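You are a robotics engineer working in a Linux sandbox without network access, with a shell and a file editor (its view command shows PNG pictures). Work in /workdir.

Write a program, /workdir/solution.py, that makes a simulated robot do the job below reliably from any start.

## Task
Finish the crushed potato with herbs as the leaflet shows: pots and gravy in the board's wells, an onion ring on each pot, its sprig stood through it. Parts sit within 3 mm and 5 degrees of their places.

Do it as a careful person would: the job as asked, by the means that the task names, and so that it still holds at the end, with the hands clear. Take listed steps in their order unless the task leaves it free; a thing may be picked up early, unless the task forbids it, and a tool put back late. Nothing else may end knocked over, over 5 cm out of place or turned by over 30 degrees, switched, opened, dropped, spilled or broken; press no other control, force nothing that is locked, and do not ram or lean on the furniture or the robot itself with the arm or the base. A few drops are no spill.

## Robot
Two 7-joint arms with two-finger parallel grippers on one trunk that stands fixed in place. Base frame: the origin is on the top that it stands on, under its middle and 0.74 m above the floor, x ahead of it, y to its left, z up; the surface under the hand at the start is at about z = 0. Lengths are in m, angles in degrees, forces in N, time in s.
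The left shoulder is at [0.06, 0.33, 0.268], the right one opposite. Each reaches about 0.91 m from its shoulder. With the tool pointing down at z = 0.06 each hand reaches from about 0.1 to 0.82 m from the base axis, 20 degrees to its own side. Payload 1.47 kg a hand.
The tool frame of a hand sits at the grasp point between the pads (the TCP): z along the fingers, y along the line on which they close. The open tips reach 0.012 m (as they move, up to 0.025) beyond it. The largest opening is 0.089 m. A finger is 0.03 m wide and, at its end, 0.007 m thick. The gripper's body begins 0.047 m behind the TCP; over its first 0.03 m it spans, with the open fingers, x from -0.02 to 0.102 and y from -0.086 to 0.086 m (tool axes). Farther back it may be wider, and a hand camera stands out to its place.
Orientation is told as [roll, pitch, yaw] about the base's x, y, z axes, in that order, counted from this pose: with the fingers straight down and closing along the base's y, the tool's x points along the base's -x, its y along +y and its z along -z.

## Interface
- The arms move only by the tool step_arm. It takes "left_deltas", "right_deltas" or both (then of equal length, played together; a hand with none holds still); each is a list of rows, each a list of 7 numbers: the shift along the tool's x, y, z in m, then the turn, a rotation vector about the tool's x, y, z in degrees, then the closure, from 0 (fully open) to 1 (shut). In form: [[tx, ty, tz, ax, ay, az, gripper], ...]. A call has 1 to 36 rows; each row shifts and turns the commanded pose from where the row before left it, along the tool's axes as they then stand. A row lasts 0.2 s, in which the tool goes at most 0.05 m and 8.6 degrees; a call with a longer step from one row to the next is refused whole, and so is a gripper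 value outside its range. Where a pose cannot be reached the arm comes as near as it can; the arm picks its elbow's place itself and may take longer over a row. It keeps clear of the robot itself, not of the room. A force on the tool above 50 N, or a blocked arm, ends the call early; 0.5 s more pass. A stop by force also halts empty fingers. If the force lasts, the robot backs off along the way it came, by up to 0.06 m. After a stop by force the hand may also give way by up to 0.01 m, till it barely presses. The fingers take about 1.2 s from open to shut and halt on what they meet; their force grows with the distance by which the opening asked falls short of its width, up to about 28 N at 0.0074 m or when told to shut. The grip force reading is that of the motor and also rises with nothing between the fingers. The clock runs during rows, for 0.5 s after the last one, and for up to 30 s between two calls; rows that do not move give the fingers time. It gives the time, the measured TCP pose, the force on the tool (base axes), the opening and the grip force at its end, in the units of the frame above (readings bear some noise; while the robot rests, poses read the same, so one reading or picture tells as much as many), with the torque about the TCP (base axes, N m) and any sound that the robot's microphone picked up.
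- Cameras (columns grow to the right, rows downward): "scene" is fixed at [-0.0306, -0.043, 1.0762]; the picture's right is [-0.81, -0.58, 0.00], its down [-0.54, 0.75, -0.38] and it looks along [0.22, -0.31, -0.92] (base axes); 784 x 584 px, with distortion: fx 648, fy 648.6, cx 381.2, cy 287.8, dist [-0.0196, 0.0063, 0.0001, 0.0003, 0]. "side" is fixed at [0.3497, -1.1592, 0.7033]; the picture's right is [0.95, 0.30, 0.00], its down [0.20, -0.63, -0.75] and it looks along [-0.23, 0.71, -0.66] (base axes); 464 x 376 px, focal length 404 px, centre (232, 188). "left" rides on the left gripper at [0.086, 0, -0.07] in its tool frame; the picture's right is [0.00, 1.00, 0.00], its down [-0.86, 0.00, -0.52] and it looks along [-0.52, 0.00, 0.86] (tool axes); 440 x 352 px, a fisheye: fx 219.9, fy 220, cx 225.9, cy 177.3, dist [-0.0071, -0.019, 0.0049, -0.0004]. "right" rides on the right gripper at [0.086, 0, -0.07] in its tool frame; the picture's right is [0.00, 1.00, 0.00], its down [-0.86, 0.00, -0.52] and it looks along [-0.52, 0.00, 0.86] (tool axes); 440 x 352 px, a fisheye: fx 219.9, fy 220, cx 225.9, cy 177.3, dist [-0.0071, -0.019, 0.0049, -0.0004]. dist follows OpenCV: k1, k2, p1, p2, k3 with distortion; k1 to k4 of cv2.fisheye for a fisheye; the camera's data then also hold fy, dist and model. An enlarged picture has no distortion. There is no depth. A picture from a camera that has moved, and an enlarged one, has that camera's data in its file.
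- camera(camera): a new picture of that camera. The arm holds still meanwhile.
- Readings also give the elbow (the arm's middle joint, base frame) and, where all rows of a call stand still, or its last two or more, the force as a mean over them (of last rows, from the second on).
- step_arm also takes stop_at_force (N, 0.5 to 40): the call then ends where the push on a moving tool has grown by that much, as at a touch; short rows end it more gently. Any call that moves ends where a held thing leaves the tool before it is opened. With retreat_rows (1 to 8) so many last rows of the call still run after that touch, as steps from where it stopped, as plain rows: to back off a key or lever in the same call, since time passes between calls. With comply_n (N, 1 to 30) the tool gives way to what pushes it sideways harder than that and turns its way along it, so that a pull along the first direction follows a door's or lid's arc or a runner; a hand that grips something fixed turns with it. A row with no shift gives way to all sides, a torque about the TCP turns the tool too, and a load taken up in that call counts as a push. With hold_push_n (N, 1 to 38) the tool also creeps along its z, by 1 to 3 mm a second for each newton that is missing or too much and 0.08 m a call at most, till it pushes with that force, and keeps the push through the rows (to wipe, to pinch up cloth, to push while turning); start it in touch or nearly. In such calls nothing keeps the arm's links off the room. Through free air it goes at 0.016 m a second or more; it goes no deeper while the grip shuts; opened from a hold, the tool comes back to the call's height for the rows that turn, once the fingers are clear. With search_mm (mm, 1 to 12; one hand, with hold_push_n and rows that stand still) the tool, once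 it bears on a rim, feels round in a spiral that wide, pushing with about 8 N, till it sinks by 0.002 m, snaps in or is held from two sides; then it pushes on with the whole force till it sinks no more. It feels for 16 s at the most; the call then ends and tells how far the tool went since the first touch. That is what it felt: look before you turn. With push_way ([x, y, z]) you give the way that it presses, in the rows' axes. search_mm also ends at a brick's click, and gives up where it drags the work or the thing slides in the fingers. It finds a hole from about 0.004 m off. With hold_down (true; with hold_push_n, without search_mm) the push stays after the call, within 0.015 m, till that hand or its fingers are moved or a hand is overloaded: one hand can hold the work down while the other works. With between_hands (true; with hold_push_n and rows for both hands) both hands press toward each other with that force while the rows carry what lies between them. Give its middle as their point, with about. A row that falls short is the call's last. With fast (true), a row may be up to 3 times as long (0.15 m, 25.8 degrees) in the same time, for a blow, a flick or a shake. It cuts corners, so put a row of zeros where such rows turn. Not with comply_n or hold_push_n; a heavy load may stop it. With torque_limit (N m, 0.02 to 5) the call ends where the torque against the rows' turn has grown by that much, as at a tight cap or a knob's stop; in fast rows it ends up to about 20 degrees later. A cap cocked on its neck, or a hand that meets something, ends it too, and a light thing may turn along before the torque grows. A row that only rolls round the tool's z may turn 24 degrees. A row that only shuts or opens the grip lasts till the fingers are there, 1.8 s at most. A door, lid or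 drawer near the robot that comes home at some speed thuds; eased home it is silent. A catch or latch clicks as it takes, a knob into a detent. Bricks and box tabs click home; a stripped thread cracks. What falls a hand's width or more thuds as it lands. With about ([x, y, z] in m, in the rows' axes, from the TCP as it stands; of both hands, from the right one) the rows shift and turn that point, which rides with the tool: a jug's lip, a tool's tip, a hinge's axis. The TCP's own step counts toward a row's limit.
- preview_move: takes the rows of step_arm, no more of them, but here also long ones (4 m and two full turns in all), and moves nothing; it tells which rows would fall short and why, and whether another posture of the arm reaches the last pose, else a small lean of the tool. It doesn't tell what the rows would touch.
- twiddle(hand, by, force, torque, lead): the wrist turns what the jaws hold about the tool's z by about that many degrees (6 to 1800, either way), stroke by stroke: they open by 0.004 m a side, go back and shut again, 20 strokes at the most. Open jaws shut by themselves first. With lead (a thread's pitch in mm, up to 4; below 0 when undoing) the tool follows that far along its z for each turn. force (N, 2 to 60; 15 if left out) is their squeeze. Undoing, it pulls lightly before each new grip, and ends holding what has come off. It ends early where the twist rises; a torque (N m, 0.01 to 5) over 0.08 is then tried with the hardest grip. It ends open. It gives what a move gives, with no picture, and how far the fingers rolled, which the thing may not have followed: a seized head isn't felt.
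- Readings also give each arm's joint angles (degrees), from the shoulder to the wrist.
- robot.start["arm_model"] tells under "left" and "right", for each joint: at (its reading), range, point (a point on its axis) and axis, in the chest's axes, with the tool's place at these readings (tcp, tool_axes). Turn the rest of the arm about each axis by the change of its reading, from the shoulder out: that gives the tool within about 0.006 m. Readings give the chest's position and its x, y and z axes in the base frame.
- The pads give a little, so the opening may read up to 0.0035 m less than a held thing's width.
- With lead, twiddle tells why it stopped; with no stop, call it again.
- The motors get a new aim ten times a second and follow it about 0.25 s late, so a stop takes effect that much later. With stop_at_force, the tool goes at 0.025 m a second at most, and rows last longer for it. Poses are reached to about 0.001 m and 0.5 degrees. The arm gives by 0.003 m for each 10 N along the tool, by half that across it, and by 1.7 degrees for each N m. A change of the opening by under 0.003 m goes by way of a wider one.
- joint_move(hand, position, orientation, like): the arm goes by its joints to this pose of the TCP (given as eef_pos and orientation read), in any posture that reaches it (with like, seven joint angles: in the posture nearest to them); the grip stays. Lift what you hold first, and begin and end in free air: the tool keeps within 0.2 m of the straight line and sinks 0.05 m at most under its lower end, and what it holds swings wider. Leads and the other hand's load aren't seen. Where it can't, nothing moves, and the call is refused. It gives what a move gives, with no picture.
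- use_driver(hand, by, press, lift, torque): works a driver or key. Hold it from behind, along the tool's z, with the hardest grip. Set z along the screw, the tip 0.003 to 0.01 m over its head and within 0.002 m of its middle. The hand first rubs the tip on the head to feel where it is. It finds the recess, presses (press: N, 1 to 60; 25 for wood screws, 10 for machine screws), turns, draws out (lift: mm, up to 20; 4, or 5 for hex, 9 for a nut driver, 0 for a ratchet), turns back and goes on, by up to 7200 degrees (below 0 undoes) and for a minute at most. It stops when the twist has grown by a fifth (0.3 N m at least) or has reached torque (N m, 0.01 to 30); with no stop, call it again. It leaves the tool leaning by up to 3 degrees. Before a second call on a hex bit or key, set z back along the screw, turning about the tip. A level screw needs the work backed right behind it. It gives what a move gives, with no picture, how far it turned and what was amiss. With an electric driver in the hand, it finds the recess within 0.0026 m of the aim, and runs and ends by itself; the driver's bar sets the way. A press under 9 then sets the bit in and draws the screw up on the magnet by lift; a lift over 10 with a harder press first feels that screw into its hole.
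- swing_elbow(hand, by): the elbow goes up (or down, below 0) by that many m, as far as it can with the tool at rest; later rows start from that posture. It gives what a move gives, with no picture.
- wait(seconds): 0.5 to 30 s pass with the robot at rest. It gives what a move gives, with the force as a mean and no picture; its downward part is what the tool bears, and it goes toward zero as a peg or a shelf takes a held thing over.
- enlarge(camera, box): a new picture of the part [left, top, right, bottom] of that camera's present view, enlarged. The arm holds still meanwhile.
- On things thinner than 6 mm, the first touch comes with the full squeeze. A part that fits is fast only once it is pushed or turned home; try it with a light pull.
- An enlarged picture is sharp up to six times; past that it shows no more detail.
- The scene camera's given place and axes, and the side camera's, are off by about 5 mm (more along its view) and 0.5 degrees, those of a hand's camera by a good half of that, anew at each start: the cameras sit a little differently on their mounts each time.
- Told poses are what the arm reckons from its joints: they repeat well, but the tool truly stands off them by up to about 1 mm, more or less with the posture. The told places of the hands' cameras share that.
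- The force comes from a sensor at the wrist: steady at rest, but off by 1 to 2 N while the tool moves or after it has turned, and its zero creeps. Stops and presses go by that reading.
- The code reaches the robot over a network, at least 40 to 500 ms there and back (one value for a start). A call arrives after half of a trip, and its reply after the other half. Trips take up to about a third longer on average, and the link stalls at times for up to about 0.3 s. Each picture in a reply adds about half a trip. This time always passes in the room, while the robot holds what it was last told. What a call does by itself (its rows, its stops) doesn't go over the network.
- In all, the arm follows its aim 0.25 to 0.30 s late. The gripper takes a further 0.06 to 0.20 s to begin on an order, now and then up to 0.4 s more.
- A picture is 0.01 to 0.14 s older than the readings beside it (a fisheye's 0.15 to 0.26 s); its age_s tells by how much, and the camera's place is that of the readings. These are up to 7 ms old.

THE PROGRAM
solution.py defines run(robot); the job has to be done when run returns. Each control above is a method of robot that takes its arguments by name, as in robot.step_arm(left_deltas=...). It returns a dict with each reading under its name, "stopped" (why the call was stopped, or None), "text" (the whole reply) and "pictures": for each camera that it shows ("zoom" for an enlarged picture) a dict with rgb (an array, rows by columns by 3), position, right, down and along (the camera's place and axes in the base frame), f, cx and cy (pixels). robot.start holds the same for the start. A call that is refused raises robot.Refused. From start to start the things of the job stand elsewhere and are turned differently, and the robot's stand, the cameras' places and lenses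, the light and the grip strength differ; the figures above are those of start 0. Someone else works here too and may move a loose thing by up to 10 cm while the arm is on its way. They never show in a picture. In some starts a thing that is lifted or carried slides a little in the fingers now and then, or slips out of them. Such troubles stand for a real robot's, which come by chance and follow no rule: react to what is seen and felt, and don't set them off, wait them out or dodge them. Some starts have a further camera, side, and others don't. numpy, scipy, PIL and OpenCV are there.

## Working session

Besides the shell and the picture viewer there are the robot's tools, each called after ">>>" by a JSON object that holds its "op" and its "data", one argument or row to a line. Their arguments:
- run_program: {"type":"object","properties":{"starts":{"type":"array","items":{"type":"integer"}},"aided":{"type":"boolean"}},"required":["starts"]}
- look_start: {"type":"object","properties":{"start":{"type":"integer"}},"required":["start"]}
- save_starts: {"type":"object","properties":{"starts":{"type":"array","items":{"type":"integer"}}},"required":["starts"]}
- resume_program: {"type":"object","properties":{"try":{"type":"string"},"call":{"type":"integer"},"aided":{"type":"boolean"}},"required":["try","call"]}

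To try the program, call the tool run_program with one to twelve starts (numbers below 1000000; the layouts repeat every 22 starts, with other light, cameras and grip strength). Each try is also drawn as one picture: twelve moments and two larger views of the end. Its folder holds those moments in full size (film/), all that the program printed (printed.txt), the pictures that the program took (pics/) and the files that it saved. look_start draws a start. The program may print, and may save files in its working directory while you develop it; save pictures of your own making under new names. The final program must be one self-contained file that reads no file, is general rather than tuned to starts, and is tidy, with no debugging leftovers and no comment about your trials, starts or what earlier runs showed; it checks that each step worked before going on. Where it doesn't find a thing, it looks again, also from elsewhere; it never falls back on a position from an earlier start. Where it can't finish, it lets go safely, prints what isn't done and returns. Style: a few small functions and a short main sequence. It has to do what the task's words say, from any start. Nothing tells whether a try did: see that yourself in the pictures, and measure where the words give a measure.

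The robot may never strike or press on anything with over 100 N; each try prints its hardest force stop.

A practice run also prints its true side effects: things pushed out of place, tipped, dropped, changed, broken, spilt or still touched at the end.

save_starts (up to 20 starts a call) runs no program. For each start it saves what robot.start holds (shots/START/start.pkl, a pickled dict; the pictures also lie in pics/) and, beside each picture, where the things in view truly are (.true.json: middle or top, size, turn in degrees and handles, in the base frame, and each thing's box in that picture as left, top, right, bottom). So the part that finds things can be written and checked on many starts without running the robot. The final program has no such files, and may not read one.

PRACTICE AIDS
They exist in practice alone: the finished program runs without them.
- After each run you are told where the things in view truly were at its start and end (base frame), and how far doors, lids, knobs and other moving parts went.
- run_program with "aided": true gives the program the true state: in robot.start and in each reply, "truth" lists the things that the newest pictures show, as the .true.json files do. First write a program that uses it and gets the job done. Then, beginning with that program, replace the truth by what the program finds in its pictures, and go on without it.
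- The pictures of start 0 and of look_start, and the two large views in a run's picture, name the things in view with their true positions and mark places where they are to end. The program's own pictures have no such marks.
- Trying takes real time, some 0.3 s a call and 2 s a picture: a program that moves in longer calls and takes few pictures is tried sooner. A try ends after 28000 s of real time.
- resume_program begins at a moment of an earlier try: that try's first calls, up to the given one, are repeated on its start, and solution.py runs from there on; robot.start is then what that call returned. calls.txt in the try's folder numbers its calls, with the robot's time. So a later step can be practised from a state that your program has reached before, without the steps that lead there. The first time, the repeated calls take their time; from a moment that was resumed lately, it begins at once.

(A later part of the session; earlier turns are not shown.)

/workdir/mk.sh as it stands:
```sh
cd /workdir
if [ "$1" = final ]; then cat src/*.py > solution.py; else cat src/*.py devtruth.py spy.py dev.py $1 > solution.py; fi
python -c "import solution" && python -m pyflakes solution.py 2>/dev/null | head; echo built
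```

```bash
cd /workdir && bash mk.sh && cat dev.py spy.py devtruth.py judge.py ev.sh drops.py
```

```text
built
import time,sys
import builtins,re
def ev(*a):
    with open('events.txt','a') as f: builtins.print('%5.0f'%STATE.get('t',0),re.sub(r"np.float64|np\.|[(),']|(?<= ) +","",' '.join(map(str,a))),file=f)
print=ev
def traced(f,say):
    def g(*a,**k):
        t=time.process_time()
        try: r=f(*a,**k)
        except Setback as e: ev('  !!',f.__name__,e); raise
        ev(f.__name__,say(r,*a),'cpu %.0f'%(time.process_time()-t));return r
    return g
def off(cell,name):
    e=between(cell.place(name),cell.poses[name]);s='seat %s lean %.1f yaw %.1f'%((1e3*e[:3,3]).round(1),lean(e),bearing(e[:,0])) if norm(e[:3,3])<.02 else 'at %s lean %.0f'%(cell.poses[name][:3,3].round(3),lean(cell.poses[name]))
    if TRUE:
        t=truly(cell,name);s+=' | err %s tilt %.1f'%((1e3*(apply(cell.poses[name],[0,0,t['size'][2]/2])-t['centre'])).round(1),t['tilt'])
    return s+' share %.2f'%LOG[-1]['share']
SURVEYS=[]
def said_survey(r,cell,views,enough):
    SURVEYS.append(dict(truth=alltrue(),poses=dict(cell.poses),done=set(cell.done),before=STATE['before'],views=[(v.small,v.pose.copy(),v.screen,np.zeros(2),.0007) for v in views]))
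    pickle.dump(SURVEYS,open('surveys.pkl','wb'))
    bad=[]
    for n in cell.poses if TRUE else []:
        if n!='leaflet':
            t=truly(cell,n);e=norm(apply(cell.poses[n],[0,0,t['size'][2]/2])-t['centre'])
            if e>.012: bad.append('%s off %d tilt %d z %d'%(n,1e3*e,t['tilt'],1e3*t['centre'][2]))
    return [n for n in LOOKS if n not in cell.poses],'WRONG' if bad else '',bad
_fa=find_all
def find_all(cell,*a): STATE['before']=dict(cell.poses);return _fa(cell,*a)
find_all=traced(find_all,said_survey)
inspect=traced(inspect,lambda r,c,a,n:(a.hand,n,off(c,n)))
sight_in_hand=traced(sight_in_hand,lambda r,c,a,n,*_:(r,off(c,n)))
choose_move=traced(choose_move,lambda m,*_:(m.name,m.arm and m.arm.hand,round(m.cost,1),m.final))
pick=traced(pick,lambda r,c,m:(m.name,m.arm.opening))
lower=traced(lower,lambda r,c,a,n,g:(bool(r),round(1e3*(c.poses[n][2,3]-g[2,3]),1)))
put=traced(put,lambda *_:'')
_run=run
def run(robot):
    spy=Spy(robot)
    try: _run(spy)
    except Exception: traceback.print_exc()
    spy.camera(camera='scene')
    pickle.dump(LOG,open('log.pkl','wb'));pickle.dump(SURVEYS,open('surveys.pkl','wb'));pickle.dump(alltrue(),open('end.pkl','wb'))
import pickle,traceback
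np.set_printoptions(precision=4,suppress=True,linewidth=200)
LOG=[];TRUE={};STATE={}
class Spy:
    def __init__(s,r): s.r=r;s.start=r.start;s.Refused=r.Refused;s.note(r.start)
    def note(s,r):
        if 'clock' in r: STATE['t']=r['clock']
        for n in {t['name'] for t in r.get('truth',[])}:
            new=[t for t in r['truth'] if t['name']==n]
            if n=='onion ring' and len(new)<3: new+= sorted(TRUE.get(n,[]),key=lambda o:-min(norm(np.subtract(o['centre'],t['centre'])) for t in new))[:3-len(new)]
            TRUE[n]=new
    def __getattr__(s,k):
        def f(**kw):
            try: r=getattr(s.r,k)(**kw)
            except s.Refused as e: print('REFUSED',k,e,{a:np.round(b,3) if a!='hand' and a!='camera' else b for a,b in kw.items()}); raise
            s.note(r)
            if k=='joint_move':
                d=np.array(r[kw['hand']+'_joint angles'])-kw['like'];d=abs(np.r_[d[0]+d[2],d[1],d[3:]] if abs(kw['like'][1])<6 else d).max()
                if d>15: print('  posture differs',np.round(kw['like']),np.round(r[kw['hand']+'_joint angles']))
            if r['stopped'] and 'as was asked' not in r['stopped']: print('  STOP',r['clock'],r['stopped'])
            for a in r:
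                if 'sound' in a or 'heard' in a: print('  SOUND',r['clock'],r[a])
            return r
        return f
def alltrue(): return [t for v in TRUE.values() for t in v]
def truly(cell,name):
    key='ring' if 'ring' in name else name
    return min((t for t in alltrue() if TN.get(t['name'])==key),key=lambda t:norm(t['centre']-cell.poses[name][:3,3]))

_view=Arm.view
def _v(self,points=None):
    v=_view(self,points);v.picture['hand']=self.hand;v.picture['tool']=self.tool;v.picture['opening']=self.opening
    STATE['n']=STATE.get('n',0)+1;v.picture['png']=cv2.imencode('.jpg',v.picture['rgb'],[cv2.IMWRITE_JPEG_QUALITY,98,cv2.IMWRITE_JPEG_SAMPLING_FACTOR,cv2.IMWRITE_JPEG_SAMPLING_FACTOR_444])[1];v.small={k:x for k,x in v.picture.items() if k!='rgb'};return v
Arm.view=_v
_measure=measure
def measure(cell,name,views,*doubts,frame=None,held=False):
    e=dict(tag=traceback.extract_stack()[-2].name,t=STATE['t'],name=name,poses=dict(cell.poses),truth=alltrue(),views=[(v.small,v.pose.copy(),v.screen,v.slip,v.slack) for v in views],args=(doubts[0],frame,held),tools=[a.tool for a in cell.arms])
    e['share']=_measure(cell,name,views,*doubts,frame=frame,held=held);e['after']=cell.poses[name];LOG.append(e);return e['share']
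TN={'tasting board':'board','herb stand':'stand','garnish slate':'slate','leaflet':'leaflet','red potato pot':'red pot','black potato pot':'black pot','blue potato pot':'blue pot','gravy pourer':'gravy','parsley sprig':'parsley','purple basil sprig':'basil','rosemary sprig':'rosemary','onion ring':'ring'}
def true_pose(t):
    T=shift(t['centre'])@turn(2,t['yaw'])
    n=TN[t['name']]
    if n=='leaflet': return T@shift([0,-.095,-.133])
    if t['tilt']<1: T[2,3]=t['foot_top_z'][0];return T
    if t['tilt']>60: T=T@turn(0,t['tilt'])
    return T@shift([0,0,-t['size'][2]/2])
def true_poses(ts):
    out={};rings=['first ring','second ring','third ring']
    for t in ts:
        if t['name'] in TN:
            n=TN[t['name']]
            if n=='leaflet' and (abs(t['centre'][1])>.5): continue
            out[rings.pop(0) if n=='ring' else n]=true_pose(t)
    return out
"""judge.py: stdin or file with 'truly, at the end' lines -> worst offsets"""
import re,sys,numpy as np,pickle,glob
for f in sorted(glob.glob(f'/workdir/runs/{sys.argv[1]}_*/end.pkl')):
    T=pickle.load(open(f,'rb'));g=lambda n:[t for t in T if t['name']==n]
    if not T: continue
    b=g('tasting board')[0];a=np.radians(b['yaw']);u=np.array([np.cos(a),np.sin(a),0]);o=[];bad=[]
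    for x,p,s,z in((-.125,'red potato pot','parsley sprig',.079),(-.035,'black potato pot','purple basil sprig',.081),(.055,'blue potato pot','rosemary sprig',.0895),(.14,'gravy pourer',None,0)):
        P=g(p)[0];c=np.array(P['centre']);e=np.linalg.norm((c-b['centre']-x*u)[:2])
        if e>.0035 or P['tilt']>2 or c[2]>.049: bad.append(p)
        if s:
            r=min(np.linalg.norm(np.subtract(t['centre'],[*c[:2],.069])) for t in g('onion ring'));S=g(s)[0];d=np.linalg.norm(np.subtract(S['centre'],[*c[:2],z]))
            o.append('ring %.1f sprig %.1f/%d'%(1e3*r,1e3*d,S['tilt']))
            if r>.003: bad.append('ring')
            if d>.0032 or S['tilt']>5: bad.append(s)
        else:
            y=(P['yaw']-b['yaw']+180)%360-180;o.append('yaw %d'%y)
            if abs(y)>5: bad.append('yaw')
    print(f.split('/')[-2],'FAIL '+str(bad) if bad else 'ok',' | '.join(o))
cd /workdir; for d in runs/$1_*; do echo "== ${d#*start} $(tail -1 $d/events.txt) redo:$(grep -c -E ' pick (bas|par|ros)' $d/events.txt)"; grep -E '!!|WRONG|not found|DROP|REFUSED|STOP|SOUND|differs|lower False|sight_in_hand False' $d/events.txt | cut -c1-${2:-130}; cat $d/printed.txt | tail -8; done
RNG=np.random.default_rng();TRIED=set()
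_carry=carry
def drop(arm):
    name=arm.errand.name;arm.grip(arm.opening+.006);arm.grip(0);arm.robot.camera(camera='scene');arm.robot.camera(camera=arm.hand)
    t=truly(STATE['cell'],name);ev('DROP',name,t['centre'],t['tilt'],'board frame',apply(np.linalg.inv(STATE['cell'].poses['board']),t['centre']).round(3));STATE['lost']=0
    raise Setback('dropped')
def carry(cell,move):
    STATE['cell']=cell;home=cell.poses[move.name]
    _carry(cell,move)
    if move.name not in TRIED and move.final:
        TRIED.add(move.name)
        if RNG.random()<CHANCE[STEP[move.name]]:
            cell.poses[move.name]=home
            move.arm.glide(shift(.03*Z)@move.arm.tool)
            move.arm.glide(shift(unit((home-move.goal)[:3,3]*[1,1,0])*RNG.uniform(.02,.1))@move.arm.tool,touch=4);drop(move.arm)
_survey=survey
def survey(cell):
    STATE['lost']=STATE.get('lost',0)+1
    if STATE['lost']>3: raise Setback('enough')
    _survey(cell)
CHANCE={2:.25,3:.2,4:.3,5:.7}
```

>>> {"op": "run_program", "data": {
  "starts": [104,105,106,107,108,109,110,111],
  "aided": true
}}

```text
start 104: the program ran to its end; ended at 1978 s after 784 calls; force stops 0; side effects: none; picture: runs/035_start104/film.png
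truly, at the start (base frame, m): tasting board middle [0.309, -0.139, 0.015], turned -93.0 degrees; red potato pot middle [0.317, 0.16, 0.023], turned -97.0 degrees; onion ring middle [0.187, -0.43, 0.012], turned 21.0 degrees; parsley sprig middle [0.153, -0.607, 0.017], turned 95.0 degrees; black potato pot middle [0.406, 0.1, 0.023], turned -133.0 degrees; onion ring middle [0.421, -0.228, 0.006], turned 81.0 degrees; purple basil sprig middle [0.536, -0.474, 0.016], turned -9.0 degrees; blue potato pot middle [0.109, -0.003, 0.023], turned -106.0 degrees; onion ring middle [0.157, -0.491, 0.011], turned -113.0 degrees; rosemary sprig middle [0.33, -0.389, 0.058], turned -77.0 degrees; gravy pourer middle [0.462, 0.261, 0.03], turned 29.0 degrees; leaflet middle [0.599, -0.088, 0.133], turned -82.0 degrees; sea salt box middle [0.127, -0.935, 0.009], turned -84.0 degrees; gravy stock box middle [0.227, -0.925, 0.009], turned -84.0 degrees; garnish slate middle [0.202, -0.441, 0.003], turned -95.0 degrees
truly, at the end (base frame, m): tasting board middle [0.309, -0.139, 0.015], turned -93.0 degrees; red potato pot middle [0.316, -0.013, 0.041], turned -111.0 degrees; onion ring middle [0.187, -0.43, 0.012], turned 21.0 degrees; parsley sprig middle [0.153, -0.607, 0.017], turned 95.0 degrees; black potato pot middle [0.311, -0.104, 0.041], turned -143.0 degrees; onion ring middle [0.421, -0.228, 0.006], turned 81.0 degrees; purple basil sprig middle [0.536, -0.474, 0.016], turned -9.0 degrees; blue potato pot middle [0.307, -0.193, 0.041], turned -51.0 degrees; onion ring middle [0.157, -0.491, 0.011], turned -113.0 degrees; rosemary sprig middle [0.33, -0.389, 0.058], turned -77.0 degrees; gravy pourer middle [0.467, -0.169, 0.023], turned -30.0 degrees; sea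 salt box middle [0.127, -0.935, 0.009], turned -84.0 degrees; steel cross middle [0.274, 0.775, 0.009], turned -82.0 degrees; gravy stock box middle [0.227, -0.925, 0.009], turned -84.0 degrees; skewer middle [0.404, 0.773, 0.081], turned -90.0 degrees; skewer middle [0.404, 0.733, 0.081], turned -90.0 degrees

start 105: the program ran to its end; ended at 1160 s after 520 calls; force stops 0; side effects: none; picture: runs/035_start105/film.png
truly, at the start (base frame, m): tasting board middle [0.215, 0.038, 0.015], turned -88.0 degrees; red potato pot middle [0.42, 0.361, 0.023], turned 16.0 degrees; onion ring middle [0.408, -0.336, 0.006], turned 130.0 degrees; parsley sprig middle [0.274, -0.479, 0.017], turned 13.0 degrees; black potato pot middle [0.359, 0.018, 0.023], turned 68.0 degrees; onion ring middle [0.207, -0.458, 0.006], turned -76.0 degrees; purple basil sprig middle [0.208, -0.216, 0.022], turned -140.0 degrees; blue potato pot middle [0.362, 0.208, 0.023], turned -152.0 degrees; onion ring middle [0.069, -0.195, 0.006], turned -12.0 degrees; rosemary sprig middle [0.307, -0.215, 0.058], turned -94.0 degrees; gravy pourer middle [0.17, 0.311, 0.03], turned 113.0 degrees; leaflet middle [0.533, -0.027, 0.133], turned -94.0 degrees; herb stand middle [0.302, -0.272, 0.014], turned -94.0 degrees; garnish slate middle [0.204, -0.281, 0.003], turned -86.0 degrees
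truly, at the end (base frame, m): tasting board middle [0.215, 0.038, 0.015], turned -88.0 degrees; red potato pot middle [0.211, 0.163, 0.041], turned -25.0 degrees; onion ring middle [0.211, 0.161, 0.069], turned -160.0 degrees; parsley sprig middle [0.211, 0.165, 0.079], turned -88.0 degrees; black potato pot middle [0.214, 0.073, 0.041], turned 58.0 degrees; onion ring middle [0.214, 0.073, 0.069], turned 47.0 degrees; purple basil sprig middle [0.215, 0.071, 0.081], turned -130.0 degrees; blue potato pot middle [0.215, -0.017, 0.041], turned 148.0 degrees; onion ring middle [0.216, -0.016, 0.069], turned -17.0 degrees; rosemary sprig middle [0.217, -0.018, 0.09], turned -70.0 degrees; gravy pourer middle [0.219, -0.103, 0.048], turned -88.0 degrees; sea salt box middle [0.077, -0.785, 0.009], turned -84.0 degrees; gravy stock box middle [0.177, -0.775, 0.009], turned -84.0 degrees; herb rub tin middle [0.277, -0.78, 0.009], turned -90.0 degrees; skewer stand middle [0.352, 0.88, 0.032], turned -90.0 degrees

start 106: the program ran to its end; ended at 1259 s after 633 calls; force stops 0; side effects: none; picture: runs/035_start106/film.png
truly, at the start (base frame, m): tasting board middle [0.207, 0.059, 0.015], turned 94.0 degrees; red potato pot middle [0.496, 0.378, 0.023], turned -157.0 degrees; onion ring middle [0.287, -0.201, 0.011], turned -74.0 degrees; parsley sprig middle [0.245, -0.435, 0.017], turned 95.0 degrees; black potato pot middle [0.371, 0.246, 0.023], turned -91.0 degrees; onion ring middle [0.363, -0.101, 0.006], turned 17.0 degrees; purple basil sprig middle [0.517, -0.375, 0.016], turned 64.0 degrees; blue potato pot middle [0.385, 0.118, 0.023], turned 112.0 degrees; onion ring middle [0.058, -0.149, 0.006], turned -44.0 degrees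; rosemary sprig middle [0.358, -0.193, 0.058], turned -90.0 degrees; gravy pourer middle [0.314, 0.384, 0.03], turned 27.0 degrees; leaflet middle [0.584, 0.089, 0.133], turned -87.0 degrees; herb stand middle [0.357, -0.25, 0.014], turned -90.0 degrees; garnish slate middle [0.244, -0.241, 0.003], turned -91.0 degrees
truly, at the end (base frame, m): tasting board middle [0.207, 0.059, 0.015], turned 94.0 degrees; red potato pot middle [0.216, -0.064, 0.041], turned 66.0 degrees; onion ring middle [0.217, -0.066, 0.069], turned 10.0 degrees; parsley sprig middle [0.214, -0.065, 0.079], turned 151.0 degrees; black potato pot middle [0.209, 0.025, 0.041], turned -139.0 degrees; onion ring middle [0.209, 0.026, 0.069], turned 32.0 degrees; purple basil sprig middle [0.208, 0.024, 0.081], turned -23.0 degrees; blue potato pot middle [0.203, 0.114, 0.041], turned 135.0 degrees; onion ring middle [0.204, 0.114, 0.069], turned -116.0 degrees; rosemary sprig middle [0.201, 0.113, 0.09], turned -88.0 degrees; gravy pourer middle [0.196, 0.199, 0.048], turned 95.0 degrees; sea salt box middle [0.127, -0.735, 0.009], turned -84.0 degrees; gravy stock box middle [0.227, -0.725, 0.009], turned -84.0 degrees; herb rub tin middle [0.327, -0.73, 0.009], turned -90.0 degrees; post sleeve middle [0.402, 0.848, 0.101], turned -90.0 degrees; steel cross middle [0.274, 0.975, 0.009], turned -82.0 degrees

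start 107: the program ran to its end; ended at 1272 s after 595 calls; force stops 0; side effects: none; picture: runs/035_start107/film.png
truly, at the start (base frame, m): tasting board middle [0.277, -0.009, 0.015], turned -90.0 degrees; red potato pot middle [0.343, 0.412, 0.023], turned 4.0 degrees; onion ring middle [0.121, -0.005, 0.006], turned 14.0 degrees; parsley sprig middle [0.184, -0.478, 0.017], turned -117.0 degrees; black potato pot middle [0.16, 0.173, 0.023], turned 5.0 degrees; onion ring middle [0.401, -0.107, 0.006], turned -141.0 degrees; purple basil sprig middle [0.473, -0.373, 0.016], turned -10.0 degrees; blue potato pot middle [0.496, 0.366, 0.023], turned -120.0 degrees; onion ring middle [0.405, -0.175, 0.006], turned -137.0 degrees; rosemary sprig middle [0.341, -0.341, 0.058], turned -77.0 degrees; gravy pourer middle [0.416, 0.158, 0.03], turned 169.0 degrees; herb stand middle [0.352, -0.397, 0.014], turned -77.0 degrees; garnish slate middle [0.252, -0.347, 0.003], turned -90.0 degrees; leaflet middle [0.612, -0.021, 0.133], turned -88.0 degrees
truly, at the end (base frame, m): tasting board middle [0.277, -0.009, 0.015], turned -90.0 degrees; red potato pot middle [0.278, 0.116, 0.041], turned -54.0 degrees; onion ring middle [0.277, 0.027, 0.069], turned 20.0 degrees; parsley sprig middle [0.278, 0.114, 0.079], turned -89.0 degrees; black potato pot middle [0.277, 0.026, 0.041], turned 8.0 degrees; onion ring middle [0.276, -0.064, 0.069], turned -119.0 degrees; purple basil sprig middle [0.279, 0.026, 0.081], turned -180.0 degrees; blue potato pot middle [0.277, -0.064, 0.041], turned -173.0 degrees; onion ring middle [0.278, 0.115, 0.069], turned -126.0 degrees; rosemary sprig middle [0.275, -0.065, 0.09], turned -49.0 degrees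; gravy pourer middle [0.276, -0.149, 0.048], turned -90.0 degrees; sea salt box middle [0.127, -0.835, 0.009], turned -84.0 degrees; gravy stock box middle [0.227, -0.825, 0.009], turned -84.0 degrees; post sleeve middle [0.402, 0.748, 0.101], turned -90.0 degrees; herb rub tin middle [0.327, -0.83, 0.009], turned -90.0 degrees; skewer middle [0.404, 0.833, 0.081], turned -90.0 degrees

start 108: the program ran to its end; ended at 1744 s after 878 calls; force stops 0; side effects: none; picture: runs/035_start108/film.png
truly, at the start (base frame, m): tasting board middle [0.249, -0.322, 0.015], turned -81.0 degrees; red potato pot middle [0.064, -0.116, 0.023], turned 84.0 degrees; onion ring middle [0.216, -0.635, 0.011], turned 12.0 degrees; parsley sprig middle [0.461, -0.728, 0.017], turned -90.0 degrees; black potato pot middle [0.12, -0.017, 0.023], turned -74.0 degrees; onion ring middle [0.4, -0.409, 0.006], turned 24.0 degrees; purple basil sprig middle [0.157, -0.604, 0.016], turned -4.0 degrees; blue potato pot middle [0.399, -0.27, 0.023], turned 82.0 degrees; onion ring middle [0.474, -0.641, 0.006], turned -101.0 degrees; rosemary sprig middle [0.358, -0.593, 0.058], turned -90.0 degrees; gravy pourer middle [0.398, -0.025, 0.03], turned -98.0 degrees; garnish slate middle [0.258, -0.647, 0.003], turned -98.0 degrees; herb stand middle [0.357, -0.65, 0.014], turned -90.0 degrees; leaflet middle [0.574, -0.341, 0.133], turned -91.0 degrees
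truly, at the end (base frame, m): tasting board middle [0.249, -0.322, 0.015], turned -81.0 degrees; red potato pot middle [0.23, -0.199, 0.041], turned 98.0 degrees; onion ring middle [0.246, -0.291, 0.069], turned 58.0 degrees; parsley sprig middle [0.231, -0.2, 0.079], turned -68.0 degrees; black potato pot middle [0.245, -0.287, 0.041], turned -112.0 degrees; onion ring middle [0.23, -0.2, 0.069], turned 124.0 degrees; purple basil sprig middle [0.244, -0.289, 0.081], turned -97.0 degrees; blue potato pot middle [0.257, -0.377, 0.041], turned -53.0 degrees; onion ring middle [0.257, -0.378, 0.069], turned -44.0 degrees; rosemary sprig middle [0.255, -0.378, 0.09], turned -62.0 degrees; gravy pourer middle [0.27, -0.46, 0.048], turned -81.0 degrees; garnish slate middle [0.258, -0.647, 0.003], turned -98.0 degrees; steel cross middle [0.274, 0.575, 0.009], turned -82.0 degrees

start 109: the program ran to its end; ended at 1543 s after 782 calls; force stops 0; side effects: none; picture: runs/035_start109/film.png
truly, at the start (base frame, m): tasting board middle [0.305, 0.208, 0.015], turned 87.0 degrees; red potato pot middle [0.177, 0.46, 0.023], turned 110.0 degrees; onion ring middle [0.156, 0.204, 0.006], turned -60.0 degrees; parsley sprig middle [0.09, 0.094, 0.017], turned -125.0 degrees; black potato pot middle [0.147, 0.58, 0.023], turned -36.0 degrees; onion ring middle [0.14, -0.133, 0.01], turned 23.0 degrees; purple basil sprig middle [0.426, 0.153, 0.016], turned -4.0 degrees; blue potato pot middle [0.442, 0.554, 0.023], turned 4.0 degrees; onion ring middle [0.241, -0.302, 0.006], turned -129.0 degrees; rosemary sprig middle [0.347, -0.027, 0.058], turned -82.0 degrees; gravy pourer middle [0.348, 0.47, 0.03], turned 102.0 degrees; leaflet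 middle [0.599, 0.175, 0.133], turned -97.0 degrees; herb stand middle [0.354, -0.084, 0.014], turned -82.0 degrees; garnish slate middle [0.192, -0.135, 0.003], turned -68.0 degrees
truly, at the end (base frame, m): tasting board middle [0.305, 0.208, 0.015], turned 87.0 degrees; red potato pot middle [0.299, 0.082, 0.041], turned 50.0 degrees; onion ring middle [0.306, 0.262, 0.069], turned -65.0 degrees; parsley sprig middle [0.301, 0.082, 0.079], turned 176.0 degrees; black potato pot middle [0.304, 0.173, 0.041], turned -154.0 degrees; onion ring middle [0.304, 0.173, 0.069], turned -33.0 degrees; purple basil sprig middle [0.306, 0.172, 0.081], turned 14.0 degrees; blue potato pot middle [0.307, 0.262, 0.041], turned -64.0 degrees; onion ring middle [0.298, 0.082, 0.069], turned -95.0 degrees; rosemary sprig middle [0.307, 0.26, 0.09], turned -49.0 degrees; gravy pourer middle [0.312, 0.347, 0.048], turned 88.0 degrees; sea salt box middle [0.127, -0.635, 0.009], turned -84.0 degrees; gravy stock box middle [0.227, -0.625, 0.009], turned -84.0 degrees; herb rub tin middle [0.327, -0.63, 0.009], turned -90.0 degrees

start 110: the program ran to its end; ended at 918 s after 429 calls; force stops 0; side effects: none; picture: runs/035_start110/film.png
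truly, at the start (base frame, m): tasting board middle [0.232, -0.28, 0.015], turned -90.0 degrees; red potato pot middle [0.503, 0.053, 0.023], turned -98.0 degrees; onion ring middle [0.135, -0.681, 0.012], turned -45.0 degrees; parsley sprig middle [0.362, -0.359, 0.017], turned 123.0 degrees; black potato pot middle [0.369, -0.035, 0.023], turned -87.0 degrees; onion ring middle [0.3, -0.757, 0.006], turned -36.0 degrees; purple basil sprig middle [0.418, -0.584, 0.016], turned -137.0 degrees; blue potato pot middle [0.256, -0.029, 0.023], turned -78.0 degrees; onion ring middle [0.366, -0.445, 0.006], turned -33.0 degrees; rosemary sprig middle [0.293, -0.531, 0.058], turned -96.0 degrees; gravy pourer middle [0.12, -0.063, 0.03], turned 67.0 degrees; leaflet middle [0.561, -0.275, 0.133], turned -86.0 degrees; garnish slate middle [0.096, -0.615, 0.003], turned -66.0 degrees; herb stand middle [0.286, -0.588, 0.014], turned -96.0 degrees; sea salt box middle [0.077, -1.085, 0.009], turned -84.0 degrees; gravy stock box middle [0.177, -1.075, 0.009], turned -84.0 degrees
truly, at the end (base frame, m): tasting board middle [0.232, -0.28, 0.015], turned -90.0 degrees; red potato pot middle [0.231, -0.155, 0.041], turned -143.0 degrees; onion ring middle [0.232, -0.333, 0.069], turned 1.0 degrees; parsley sprig middle [0.231, -0.157, 0.079], turned -73.0 degrees; black potato pot middle [0.232, -0.245, 0.041], turned -76.0 degrees; onion ring middle [0.231, -0.244, 0.069], turned 51.0 degrees; purple basil sprig middle [0.233, -0.246, 0.081], turned -73.0 degrees; blue potato pot middle [0.232, -0.334, 0.041], turned -147.0 degrees; onion ring middle [0.231, -0.155, 0.069], turned 25.0 degrees; rosemary sprig middle [0.231, -0.336, 0.09], turned -22.0 degrees; gravy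 pourer middle [0.231, -0.42, 0.048], turned -89.0 degrees; garnish slate middle [0.097, -0.615, 0.003], turned -66.0 degrees; steel cross middle [0.224, 0.625, 0.009], turned -82.0 degrees; skewer middle [0.354, 0.663, 0.081], turned -90.0 degrees; skewer middle [0.354, 0.623, 0.081], turned -90.0 degrees; skewer middle [0.354, 0.583, 0.081], turned -90.0 degrees

start 111: the program ran to its end; ended at 734 s after 407 calls; force stops 0; side effects: none; picture: runs/035_start111/film.png
truly, at the start (base frame, m): tasting board middle [0.264, -0.305, 0.015], turned -94.0 degrees; red potato pot middle [0.046, -0.129, 0.023], turned -141.0 degrees; onion ring middle [0.431, -0.402, 0.006], turned -88.0 degrees; parsley sprig middle [0.444, -0.698, 0.017], turned 25.0 degrees; black potato pot middle [0.395, -0.218, 0.023], turned -149.0 degrees; onion ring middle [0.422, -0.484, 0.006], turned -33.0 degrees; purple basil sprig middle [0.456, -0.59, 0.016], turned 178.0 degrees; blue potato pot middle [0.409, 0.016, 0.023], turned 59.0 degrees; onion ring middle [0.143, -0.587, 0.006], turned 72.0 degrees; rosemary sprig middle [0.332, -0.591, 0.058], turned -87.0 degrees; gravy pourer middle [0.186, -0.064, 0.03], turned 155.0 degrees; garnish slate middle [0.252, -0.647, 0.003], turned -90.0 degrees; herb stand middle [0.334, -0.648, 0.014], turned -87.0 degrees
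truly, at the end (base frame, m): tasting board middle [0.264, -0.305, 0.015], turned -94.0 degrees; red potato pot middle [0.273, -0.181, 0.041], turned -79.0 degrees; onion ring middle [0.274, -0.18, 0.069], turned -11.0 degrees; parsley sprig middle [0.273, -0.179, 0.079], turned -92.0 degrees; black potato pot middle [0.267, -0.271, 0.041], turned -130.0 degrees; onion ring middle [0.261, -0.358, 0.069], turned 29.0 degrees; purple basil sprig middle [0.268, -0.273, 0.081], turned -77.0 degrees; blue potato pot middle [0.26, -0.359, 0.041], turned -18.0 degrees; onion ring middle [0.267, -0.271, 0.069], turned 142.0 degrees; rosemary sprig middle [0.26, -0.361, 0.09], turned -31.0 degrees; gravy pourer middle [0.255, -0.444, 0.048], turned -94.0 degrees; garnish slate middle [0.252, -0.647, 0.003], turned -90.0 degrees; steel cross middle [0.274, 0.575, 0.009], turned -82.0 degrees; herb stand middle [0.333, -0.648, 0.014], turned -87.0 degrees
```

```bash
cd /workdir && python judge.py 035; bash ev.sh 035 150
```

```text
035_start104 FAIL ['ring', 'parsley sprig', 'ring', 'purple basil sprig', 'ring', 'rosemary sprig', 'gravy pourer', 'yaw'] ring 247.4 sprig 619.1/90 | ring 177.3 sprig 437.9/90 | ring 134.9 sprig 199.8/1 | yaw 63
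035_start105 ok ring 2.0 sprig 2.0/2 | ring 0.0 sprig 2.2/2 | ring 1.4 sprig 2.3/2 | yaw 0
035_start106 ok ring 2.2 sprig 2.2/3 | ring 1.0 sprig 1.4/1 | ring 1.0 sprig 2.3/2 | yaw 1
035_start107 ok ring 1.0 sprig 2.0/2 | ring 1.0 sprig 2.0/2 | ring 1.0 sprig 2.3/1 | yaw 0
035_start108 FAIL ['ring'] ring 1.0 sprig 1.4/2 | ring 4.1 sprig 2.2/3 | ring 1.0 sprig 2.3/2 | yaw 0
035_start109 ok ring 1.0 sprig 2.0/2 | ring 0.0 sprig 2.2/3 | ring 1.0 sprig 2.1/3 | yaw 1
035_start110 ok ring 0.0 sprig 2.0/3 | ring 1.4 sprig 1.4/2 | ring 1.0 sprig 2.3/2 | yaw 1
035_start111 ok ring 1.4 sprig 2.0/2 | ring 0.0 sprig 2.2/2 | ring 1.4 sprig 2.1/3 | yaw 0
== 104  1978 Not done: gravy first ring second ring third ring basil parsley rosemary redo:0
  266  STOP 266.5 stopped left hand: the held thing left the tool; the commanded pose is now the measured one
  266  !! put stopped left hand: the held thing left the tool; the commanded pose is now the measured one
  368 find_all [] WRONG [gravy off 429 tilt 90 z 23] cpu 17
  394  !! inspect the gravy is not where it was
  516 find_all [] WRONG [gravy off 446 tilt 90 z 23] cpu 21
  561  !! inspect the gravy is not where it was
  677 find_all [] WRONG [gravy off 439 tilt 90 z 23] cpu 21
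  717  !! inspect the gravy is not where it was
  836 find_all [] WRONG [gravy off 427 tilt 90 z 23] cpu 23
  868  !! inspect the gravy is not where it was
  984 find_all [] WRONG [gravy off 443 tilt 90 z 23] cpu 19
 1022  !! inspect the gravy is not where it was
 1135 find_all [] WRONG [gravy off 429 tilt 90 z 23] cpu 21
 1165  !! inspect the gravy is not where it was
 1282 find_all [] WRONG [gravy off 429 tilt 90 z 23] cpu 19
 1310  !! inspect the gravy is not where it was
 1416 find_all [] WRONG [gravy off 445 tilt 90 z 23] cpu 17
 1453  !! inspect the gravy is not where it was
 1575 find_all [] WRONG [gravy off 440 tilt 90 z 23] cpu 21
 1617  !! inspect the gravy is not where it was
 1743 find_all [] WRONG [gravy off 429 tilt 90 z 23] cpu 27
 1779  !! inspect the gravy is not where it was
 1906 find_all [] WRONG [gravy off 431 tilt 90 z 23] cpu 32
 1941  !! inspect the gravy is not where it was
== 105  1160 All parts sit in their places. redo:5
   54 find_all [] WRONG [parsley off 20 tilt 90 z 17] cpu 19
  213  !! pick the blue pot has been moved
== 106  1259 All parts sit in their places. redo:6
  199  !! pick the blue pot has been moved
  290  !! pick the blue pot has slipped
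  292  STOP 291.9 stopped in row 1 right hand: the held thing left the tool; the commanded pose is now the measured one
== 107  1272 All parts sit in their places. redo:5
  412  !! pick the fingers did not get the second ring
  681  !! pick the rosemary has slipped
  914  !! inspect the parsley is not where it was
== 108  1744 Not done: second ring basil redo:6
   40 find_all [] WRONG [basil off 22 tilt 90 z 16] cpu 19
  204  !! pick the fingers did not get the blue pot
  562 lower False 20.3 cpu 0
  576 lower False 20.7 cpu 0
  592 lower False 20.4 cpu 0
  594  !! put the basil does not go down into its place
  609 REFUSED joint_move it found no way there; nothing moved {hand: right position: array[ 0.519 -0.367 0.203] orientation: array[ 40.287 14.508 -119
 1202  !! pick the basil is out of reach
 1264  !! pick the basil is out of reach
 1326  !! pick the basil is out of reach
 1389  !! pick the basil is out of reach
 1449  !! pick the basil is out of reach
 1509  !! pick the basil is out of reach
 1584  !! pick the basil is out of reach
 1672  !! pick the basil is out of reach
 1733  !! pick the basil is out of reach
== 109  1543 All parts sit in their places. redo:7
  739  !! inspect the basil is not where it was
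  833 REFUSED joint_move it found no way there; nothing moved {hand: left position: array[0.143 0.004 0.091] orientation: array[ 26.583 16.13  -175.95
  833 REFUSED joint_move it found no way there; nothing moved {hand: left position: array[0.149 0.027 0.097] orientation: array[ 18.363 11.512 -171.04
  834 REFUSED joint_move it found no way there; nothing moved {hand: left position: array[0.149 0.027 0.097] orientation: array[ 18.363 11.512 -171.04
  834  !! pick it found no way there; nothing moved
  924 REFUSED joint_move it found no way there; nothing moved {hand: left position: array[0.154 0.019 0.12 ] orientation: array[ 4.157 31.86  113.42 ]
  926 REFUSED joint_move it found no way there; nothing moved {hand: left position: array[0.154 0.019 0.12 ] orientation: array[ 4.157 31.86  113.42 ]
  927 REFUSED joint_move it found no way there; nothing moved {hand: left position: array[0.154 0.019 0.12 ] orientation: array[ 4.157 31.86  113.42 ]
  927  !! pick it found no way there; nothing moved
 1117  !! pick the parsley has been moved
 1201 REFUSED joint_move it found no way there; nothing moved {hand: left position: array[ 0.136 -0.012 0.108] orientation: array[ 27.909 14.439 -177.
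 1203 REFUSED joint_move it found no way there; nothing moved {hand: left position: array[ 0.136 -0.012 0.108] orientation: array[ 27.909 14.439 -177.
 1204 REFUSED joint_move it found no way there; nothing moved {hand: left position: array[ 0.136 -0.012 0.108] orientation: array[ 27.909 14.439 -177.
 1204  !! pick it found no way there; nothing moved
 1312 lower False 18.4 cpu 0
 1359  !! inspect the parsley is not where it was
== 110   917 All parts sit in their places. redo:4
== 111   734 All parts sit in their places. redo:3
```

```bash
cd /workdir && cut -c1-170 runs/035_start108/events.txt | sed -n '30,130p'
```

```text
  293 put cpu 2
  297 inspect right blue pot seat [0.5 0.5 0.7] lean 0.2 yaw -179.8 | err [-0.2 -0.7 -1.2] tilt 0.0 share 0.88 cpu 3
  297 choose_move gravy right 0.4 True cpu 2
  310 inspect right gravy at [ 0.399 -0.026 0. ] lean 0 | err [ 0.7 -1.2 -0.5] tilt 0.0 share 0.87 cpu 3
  310 choose_move gravy right 0.8 True cpu 2
  328 pick gravy 0.0444 cpu 1
  331 sight_in_hand True_ at [ 0.271 -0.462 0.086] lean 1 | err [ 0.4 -1.3 0.3] tilt 1.0 share 0.86 cpu 1
  337 lower True 1.7 cpu 0
  340 put cpu 1
  345 inspect right gravy seat [-0.6 -0.1 0.7] lean 0.2 yaw 0.4 | err [-0.3 -0.9 -1.3] tilt 0.0 share 0.95 cpu 3
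  345 choose_move first ring right 0.9 True cpu 1
  354 inspect right first ring at [ 0.4 -0.41 0. ] lean 0 | err [ 0.2 -0.8 -0. ] tilt 0.0 share 0.99 cpu 2
  354 choose_move first ring right 0.9 True cpu 1
  370 pick first ring 0.0364 cpu 1
  372 sight_in_hand True_ at [ 0.23 -0.2 0.132] lean 1 | err [ 0.3 0.1 -0.4] tilt 1.0 share 0.93 cpu 1
  378 lower True -0.2 cpu 0
  381 put cpu 1
  386 inspect right first ring seat [ 0.8 -0.5 1.1] lean 0.2 yaw -165.1 | err [ 0.6 -1. 0.6] tilt 0.0 share 0.90 cpu 2
  386 choose_move second ring right 1.8 True cpu 1
  395 inspect right second ring at [ 0.216 -0.635 0.003] lean 15 | err [-1. -0.2 -2.3] tilt 16.0 share 0.96 cpu 2
  395 choose_move second ring right 1.6 True cpu 2
  410 pick second ring 0.0364 cpu 1
  412 sight_in_hand True_ at [ 0.243 -0.289 0.133] lean 3 | err [-1. -0.8 -1.1] tilt 2.0 share 0.93 cpu 1
  418 lower True 3.2 cpu 0
  421 put cpu 1
  426 inspect right second ring seat [-0.5 -1.2 0.9] lean 6.8 yaw 29.8 | err [-0.9 -0.4 0.1] tilt 0.0 share 0.82 cpu 2
  426 choose_move second ring right 2.7 True cpu 2
  441 pick second ring 0.0352 cpu 0
  442 sight_in_hand True_ at [ 0.244 -0.288 0.131] lean 4 | err [ 0.4 -0.2 -0.5] tilt 6.0 share 0.91 cpu 1
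  448 lower True 0.6 cpu 0
  451 put cpu 1
  457 inspect right second ring seat [ 0.2 -1. -0.2] lean 0.2 yaw 29.9 | err [-0.6 -0.6 -0.8] tilt 0.0 share 0.88 cpu 3
  457 choose_move third ring right 0.9 True cpu 1
  468 inspect right third ring at [ 0.474 -0.642 0. ] lean 0 | err [ 0. -0.9 0. ] tilt 0.0 share 0.99 cpu 2
  468 choose_move third ring right 0.9 True cpu 1
  483 pick third ring 0.0356 cpu 1
  487 sight_in_hand True_ at [ 0.257 -0.378 0.131] lean 1 | err [-0.1 -0.6 -0.6] tilt 0.0 share 0.82 cpu 1
  493 lower True -0.0 cpu 0
  496 put cpu 2
  501 inspect right third ring seat [-1.2 0.4 -0.5] lean 0.0 yaw 29.9 | err [-0.2 -0.5 -0.9] tilt 0.0 share 0.90 cpu 3
  501 choose_move basil right 4.3 True cpu 3
  512 inspect right basil at [ 0.16 -0.561 0.012] lean 90 | err [-0.6 0.2 -3.5] tilt 90.0 share 0.99 cpu 3
  512 choose_move basil right 4.5 True cpu 3
  530 pick basil 0.0328 cpu 1
  555 sight_in_hand True_ at [ 0.243 -0.294 0.107] lean 2 | err [ 0.1 -2.4 0.2] tilt 1.0 share 0.77 cpu 4
  562 lower False 20.3 cpu 0
  568 sight_in_hand True_ at [ 0.236 -0.293 0.103] lean 6 | err [-2.8 -1.3 -4.1] tilt 0.0 share 1.00 cpu 3
  576 lower False 20.7 cpu 0
  584 sight_in_hand True_ at [ 0.252 -0.309 0.109] lean 18 | err [ 4.1 -7.5 -0.3] tilt 1.0 share 0.65 cpu 4
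  592 lower False 20.4 cpu 0
  594  !! put the basil does not go down into its place
  594 Setback: the basil does not go down into its place
  609 REFUSED joint_move it found no way there; nothing moved {hand: right position: array[ 0.519 -0.367 0.203] orientation: array[ 40.287 14.508 -119.477] like: array[-1
  665 find_all []  [] cpu 8
  665 choose_move basil None inf True cpu 4
  665 choose_move parsley right 2.4 True cpu 2
  691 inspect right parsley at [ 0.501 -0.73 0.016] lean 90 | err [-0.6 -1.4 -0.5] tilt 90.0 share 0.99 cpu 2
  691 choose_move parsley right 3.0 True cpu 2
  707 pick parsley 0.0348 cpu 1
  729 sight_in_hand True_ at [ 0.233 -0.198 0.108] lean 0 | err [0.9 0.8 0.4] tilt 0.0 share 0.74 cpu 4
  737 lower True -0.0 cpu 0
  744 put cpu 5
  757 inspect right parsley seat [-0.4 -0.1 0. ] lean 2.4 yaw -0.0 | err [ 0.1 -0.8 0.1] tilt 2.0 share 0.84 cpu 2
  757 choose_move basil None inf True cpu 4
  757 choose_move rosemary right 0.5 True cpu 1
  771 inspect right rosemary at [ 0.356 -0.593 0.006] lean 0 | err [-1.3 -0.4 -0.5] tilt 1.0 share 1.00 cpu 1
  771 choose_move rosemary right 0.5 True cpu 1
  788 pick rosemary 0.0228 cpu 1
  806 sight_in_hand True_ at [ 0.26 -0.377 0.109] lean 1 | err [ 0.6 -0.4 0.6] tilt 1.0 share 0.98 cpu 3
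  814 lower True 0.6 cpu 0
  820 put cpu 4
  835 inspect right rosemary seat [-0.6 -0.8 0.1] lean 6.5 yaw -0.2 | err [-1. -1.3 0.4] tilt 7.0 share 0.94 cpu 3
  835 choose_move rosemary right 0.9 True cpu 2
  850 pick rosemary 0.0228 cpu 1
  865 sight_in_hand True_ at [ 0.258 -0.376 0.109] lean 1 | err [ 0.2 -0.8 1.5] tilt 1.0 share 0.87 cpu 4
  872 lower True 1.1 cpu 0
  878 put cpu 5
  891 inspect right rosemary seat [-0.3 0.4 0. ] lean 3.1 yaw 0.0 | err [-0.3 -0.5 -0.2] tilt 2.0 share 0.79 cpu 3
  891 choose_move basil None inf True cpu 6
  905 inspect right basil at [ 0.343 -0.264 0.045] lean 120 | err [-0.5 -1.3 -3.3] tilt 119.0 share 0.99 cpu 3
  905 choose_move basil left 5.9 False cpu 33
  960 pick basil 0.0328 cpu 2
  973 lower True -3.2 cpu 0
  976 put cpu 1
  982 inspect left basil at [ 0.446 -0.098 0.012] lean 90 | err [ 0.2 -0. -3.8] tilt 90.0 share 1.00 cpu 2
  982 choose_move basil right 2.8 True cpu 2
 1009 pick basil 0.0328 cpu 2
 1033 sight_in_hand True_ at [ 0.249 -0.288 0.11 ] lean 1 | err [-0.1 -1. 0.8] tilt 0.0 share 0.77 cpu 5
 1041 lower True 0.3 cpu 0
 1047 put cpu 5
 1058 inspect right basil seat [-0.5 0.2 0. ] lean 3.9 yaw 0.0 | err [-0.1 -0.9 -0. ] tilt 3.0 share 0.80 cpu 2
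 1068 inspect right red pot seat [ 0.9 -1.8 -0.4] lean 0.0 yaw 0.1 | err [-2. -1.5 -0.8] tilt 0.0 share 0.31 cpu 18
 1089 inspect right black pot seat [-0.9 1. -0.4] lean 0.0 yaw 0.0 | err [-0.7 0. -0.8] tilt 0.0 share 0.20 cpu 14
 1107 inspect right blue pot seat [ 0.3 -0.2 0.4] lean 0.0 yaw 0.2 | err [-0. -0.5 -0.1] tilt 0.0 share 0.31 cpu 16
 1127 inspect right gravy seat [-0.4 0.1 0.2] lean 0.0 yaw 0.3 | err [ 0.4 -1.5 -0.2] tilt 0.0 share 0.97 cpu 3
 1138 inspect right first ring seat [ 0.9 -0. -0.2] lean 0.0 yaw -0.0 | err [ 0.3 -0.6 -0.5] tilt 0.0 share 0.90 cpu 4
 1146 inspect right second ring seat [ 4.5 0.4 -0.1] lean 0.0 yaw 0.0 | err [-0.5 -0.4 -0.3] tilt 0.0 share 0.86 cpu 4
 1146 Setback: the second ring has shifted
 1187 find_all []  [] cpu 6
 1187 choose_move second ring right 5.3 True cpu 1
 1202 inspect right second ring seat [ 4.2 0.3 -0.2] lean 0.0 yaw -0.0 | err [ 0.3 -0.4 -0.1] tilt 0.0 share 0.81 cpu 4
```

```bash
cd /workdir && cut -c1-170 runs/035_start104/events.txt | sed -n '1,40p'; cat vis.py common.py ed.py offline.py sv.sh
```

```text
   46 find_all []  [] cpu 19
   46 choose_move red pot left 0.4 True cpu 2
   84 inspect left red pot at [0.317 0.16 0. ] lean 0 | err [ 0.2 -0.1 -0.5] tilt 0.0 share 0.84 cpu 3
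   84 choose_move red pot left 0.4 True cpu 2
  102 pick red pot 0.0562 cpu 1
  104 sight_in_hand True_ at [ 0.316 -0.011 0.087] lean 0 | err [-0.3 -0.4 0.5] tilt 0.0 share 0.70 cpu 1
  112 lower True 1.5 cpu 0
  115 put cpu 1
  120 inspect left red pot seat [0. 0.1 0.7] lean 0.0 yaw 135.5 | err [-0.5 -0.1 -0.8] tilt 0.0 share 0.82 cpu 2
  120 choose_move black pot right 0.3 True cpu 1
  141 inspect right black pot at [0.406 0.101 0. ] lean 0 | err [ 0.2 1.3 -0.5] tilt 0.0 share 0.82 cpu 3
  141 choose_move black pot right 0.3 True cpu 2
  158 pick black pot 0.0562 cpu 1
  161 sight_in_hand True_ at [ 0.312 -0.103 0.088] lean 1 | err [0.4 1.2 0.7] tilt 0.0 share 0.70 cpu 1
  167 lower True 2.0 cpu 0
  170 put cpu 1
  176 inspect right black pot seat [ 0.1 -0.1 0.6] lean 0.1 yaw -31.4 | err [-0.3 0.7 -1.1] tilt 0.0 share 0.84 cpu 7
  176 choose_move blue pot right 1.2 True cpu 1
  189 inspect right blue pot at [ 0.109 -0.001 0. ] lean 0 | err [-0.2 1.6 -0.5] tilt 0.0 share 0.83 cpu 2
  189 choose_move blue pot right 1.2 True cpu 2
  206 pick blue pot 0.0551 cpu 1
  209 sight_in_hand True_ at [ 0.306 -0.193 0.087] lean 1 | err [0.5 0.2 0.4] tilt 1.0 share 0.72 cpu 1
  216 lower True 1.7 cpu 0
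  219 put cpu 1
  225 inspect right blue pot seat [-0.3 0.7 0.9] lean 0.1 yaw -0.3 | err [ 0. 0.3 -0.8] tilt 0.0 share 0.84 cpu 3
  225 choose_move gravy left 1.3 True cpu 2
  245 inspect left gravy at [0.462 0.261 0. ] lean 0 | err [ 0. 0.3 -0.5] tilt 0.0 share 0.93 cpu 5
  245 choose_move gravy left 0.7 True cpu 1
  264 pick gravy 0.0443 cpu 1
  266  STOP 266.5 stopped left hand: the held thing left the tool; the commanded pose is now the measured one
  266  !! put stopped left hand: the held thing left the tool; the commanded pose is now the measured one
  266 Setback: stopped left hand: the held thing left the tool; the commanded pose is now the measured one
  309 find_all [gravy]  [] cpu 16
  368 find_all [] WRONG [gravy off 429 tilt 90 z 23] cpu 17
  368 choose_move gravy None inf True cpu 1
  394  !! inspect the gravy is not where it was
  394 Setback: the gravy is not where it was
  458 find_all [gravy]  [] cpu 15
  516 find_all [] WRONG [gravy off 446 tilt 90 z 23] cpu 21
  516 choose_move gravy None inf True cpu 2
exec(open('/workdir/offline.py').read())
import os
def logs(pat='011_*'): return [(f.split('/')[-2],pickle.load(open(f,'rb'))) for p in pat.split() for f in sorted(glob.glob(f'/workdir/runs/{p}/log.pkl'))]
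def calib(pics):
    vs=[View(p,MOUNT) for p in pics]
    for v in vs: v.screen=np.array([[9,9,9,.01]]);v.slack=1e-5
    T,q=fit(vs,FINGERS,np.eye(4),np.eye(4),np.array([.003,.003,.003,.3,.3,.3]))
    return T,q,vs
def mounts(L): return {h:np.linalg.inv(calib([v[0] for v in L[0]['views'] if v[0]['hand']==h])[0])@MOUNT for h in ('left','right')}
def views_of(l,M):
    out=[]
    for p,pose,screen in l['views']:
        v=View(p,pose@between(l['mounts'][p['hand']=='right'],M[p['hand']]));v.screen=screen;out.append(v)
    return out
def overlay(v,items,k=1,gamma=1):
    im=cv2.resize((255*(v.picture['rgb']/255.)**gamma).astype('u1'),None,fx=k,fy=k,interpolation=cv2.INTER_CUBIC)
    for kind,T,col in items:
        line=outline(kind.edges,apply(np.linalg.inv(T),v.eye));P=apply(T,line[0]);P=P[v.shows(P)]
        for u in v.project(P): cv2.circle(im,tuple(np.rint(((u+.5)*k-.5)*8).astype(int).tolist()),6,col,-1,cv2.LINE_AA,3)
    return im
def truly(l,name):
    key='ring' if 'ring' in name else name
    return min((t for t in l['truth'] if TN.get(t['name'])==key),key=lambda t:norm(t['centre']-l['poses'].get(name,np.eye(4))[:3,3]))
def middle(T,t): return apply(T,[0,0,t['size'][2]/2])
def everything(pat='011_* 009_*'):
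    MM=pickle.load(open('mounts.pkl','rb')) if os.path.exists('mounts.pkl') else {}
    for n,L in logs(pat):
        if n not in MM: MM[n]=mounts(L);pickle.dump(MM,open('mounts.pkl','wb'))
        for i,l in enumerate(L): yield n,i,l,MM[n]
def fitw(im,w=400,h=400):
    k=min(w/im.shape[1],h/im.shape[0]);return cv2.resize(im,None,fx=k,fy=k,interpolation=cv2.INTER_AREA)
def label(im,s): im=im.copy();cv2.putText(im,s,(3,14),0,.45,(0,0,0),3);cv2.putText(im,s,(3,14),0,.45,(255,255,0),1);return im
CELL=fake_cell(0)
def replay(l):
    vs=[]
    for p,pose,screen,slip,slack in l['views']:
        if 'rgb' not in p: p=dict(p,rgb=cv2.imdecode(p['png'],1))
        v=View(p,pose.copy(),slack);v.screen=screen;v.slip=slip;vs.append(v)
    CELL.poses=dict(l['poses']);return vs
def crop(v,name,T,size=260,gamma=.7,pad=15):
    u=v.project(apply(T,np.vstack(KINDS[name].edges)[:,:3]));c=(u.min(0)+u.max(0))/2;h=(u.max(0)-u.min(0)).max()/2+pad;k=3
    im=overlay(v,[(KINDS[name],T,(255,0,0))],k,gamma);return fitw(cv2.getRectSubPix(im,(int(2*h*k),)*2,tuple((c*k).tolist())),size,size)
def surveys(pat='025_* 026_* 027_*'):
    out=[]
    for p in pat.split():
        for f in sorted(glob.glob(f'/workdir/runs/{p}/survey*.pkl')):
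            S=pickle.load(open(f,'rb'));n=f.split('/')[-2].split('start')[1]
            out+=[(f'{n}.{i}',s) for i,s in enumerate(S)] if type(S) is list else [(n,S)]
    return out
import pickle,json,glob,numpy as np,cv2
def load(n): return pickle.load(open(f'/workdir/shots/{n}/start.pkl','rb'))
def truth(n):
    out=[]
    for f in glob.glob(f'/workdir/shots/{n}/pics/*.true.json'):
        for t in json.load(open(f))['things']:
            if not any(o['name']==t['name'] and o['centre']==t['centre'] for o in out): out.append(t)
    return sorted(out,key=lambda t:t['name'])
def save(name,rgb): cv2.imwrite(name,np.ascontiguousarray(rgb[...,::-1]))
def grid(ims,nc):
    h=max(i.shape[0] for i in ims);w=max(i.shape[1] for i in ims)
    nr=(len(ims)+nc-1)//nc
    o=np.zeros((nr*h,nc*w,3),np.uint8)
    for k,i in enumerate(ims): o[k//nc*h:k//nc*h+i.shape[0],k%nc*w:k%nc*w+i.shape[1]]=i
    return o
def project(p,X):
    d=np.asarray(X,float)-p['position']; x=d@p['right'];y=d@p['down'];z=d@p['along']
    k=p.get('dist'); m=p.get('model')
    if m=='fisheye':
        r=np.hypot(x,y)+1e-12; t=np.arctan2(r,z); t2=t*t
        s=t*(1+t2*(k[0]+t2*(k[1]+t2*(k[2]+t2*k[3]))))/r; a=x*s;b=y*s
    else:
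        a=x/z;b=y/z
        if m:
            r2=a*a+b*b; s=1+r2*(k[0]+r2*(k[1]+r2*k[4]))
            a,b=a*s+2*k[2]*a*b+k[3]*(r2+2*a*a), b*s+k[2]*(r2+2*b*b)+2*k[3]*a*b
    return np.stack([a*p['f']+p['cx'],b*p.get('fy',p['f'])+p['cy']],-1)
def sample(p,X,i=cv2.INTER_CUBIC):
    uv=project(p,X).astype('f4'); return cv2.remap(p['rgb'],uv[...,0],uv[...,1],i)
def sub(f,a,b):
    f='/workdir/'+(f if '.' in f else __import__('glob').glob(f'src/{f}_*.py')[0])
    s=open(f).read(); assert s.count(a)==1,(f,a,s.count(a)); open(f,'w').write(s.replace(a,b))
def span(f,a,b,new):
    f='/workdir/'+(f if '.' in f else __import__('glob').glob(f'src/{f}_*.py')[0])
    s=open(f).read(); i=s.index(a); j=s.index(b,i) if b else len(s); open(f,'w').write(s[:i]+new+s[j:])
from common import *
import time,sys
np.set_printoptions(precision=3,suppress=True,linewidth=170)
exec(''.join(open(f).read() for f in sorted(glob.glob('/workdir/src/*.py')))+open('/workdir/devtruth.py').read())
class Fake:
    def __init__(s,n): s.start=load(n)
    def camera(s,camera): return s.start
def fake_cell(n):
    c=Cell(Fake(n)); c.poses=true_poses(truth(n))
    if n+22<40:
        for k,v in true_poses(truth(n+22)).items(): c.poses.setdefault(k,v)
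    return c
cd /workdir; export OMP_NUM_THREADS=1; python sv.py 0 "$@" > s0.txt 2>&1 & python sv.py 1 "$@" > s1.txt 2>&1; wait; sort -n s0.txt s1.txt
```

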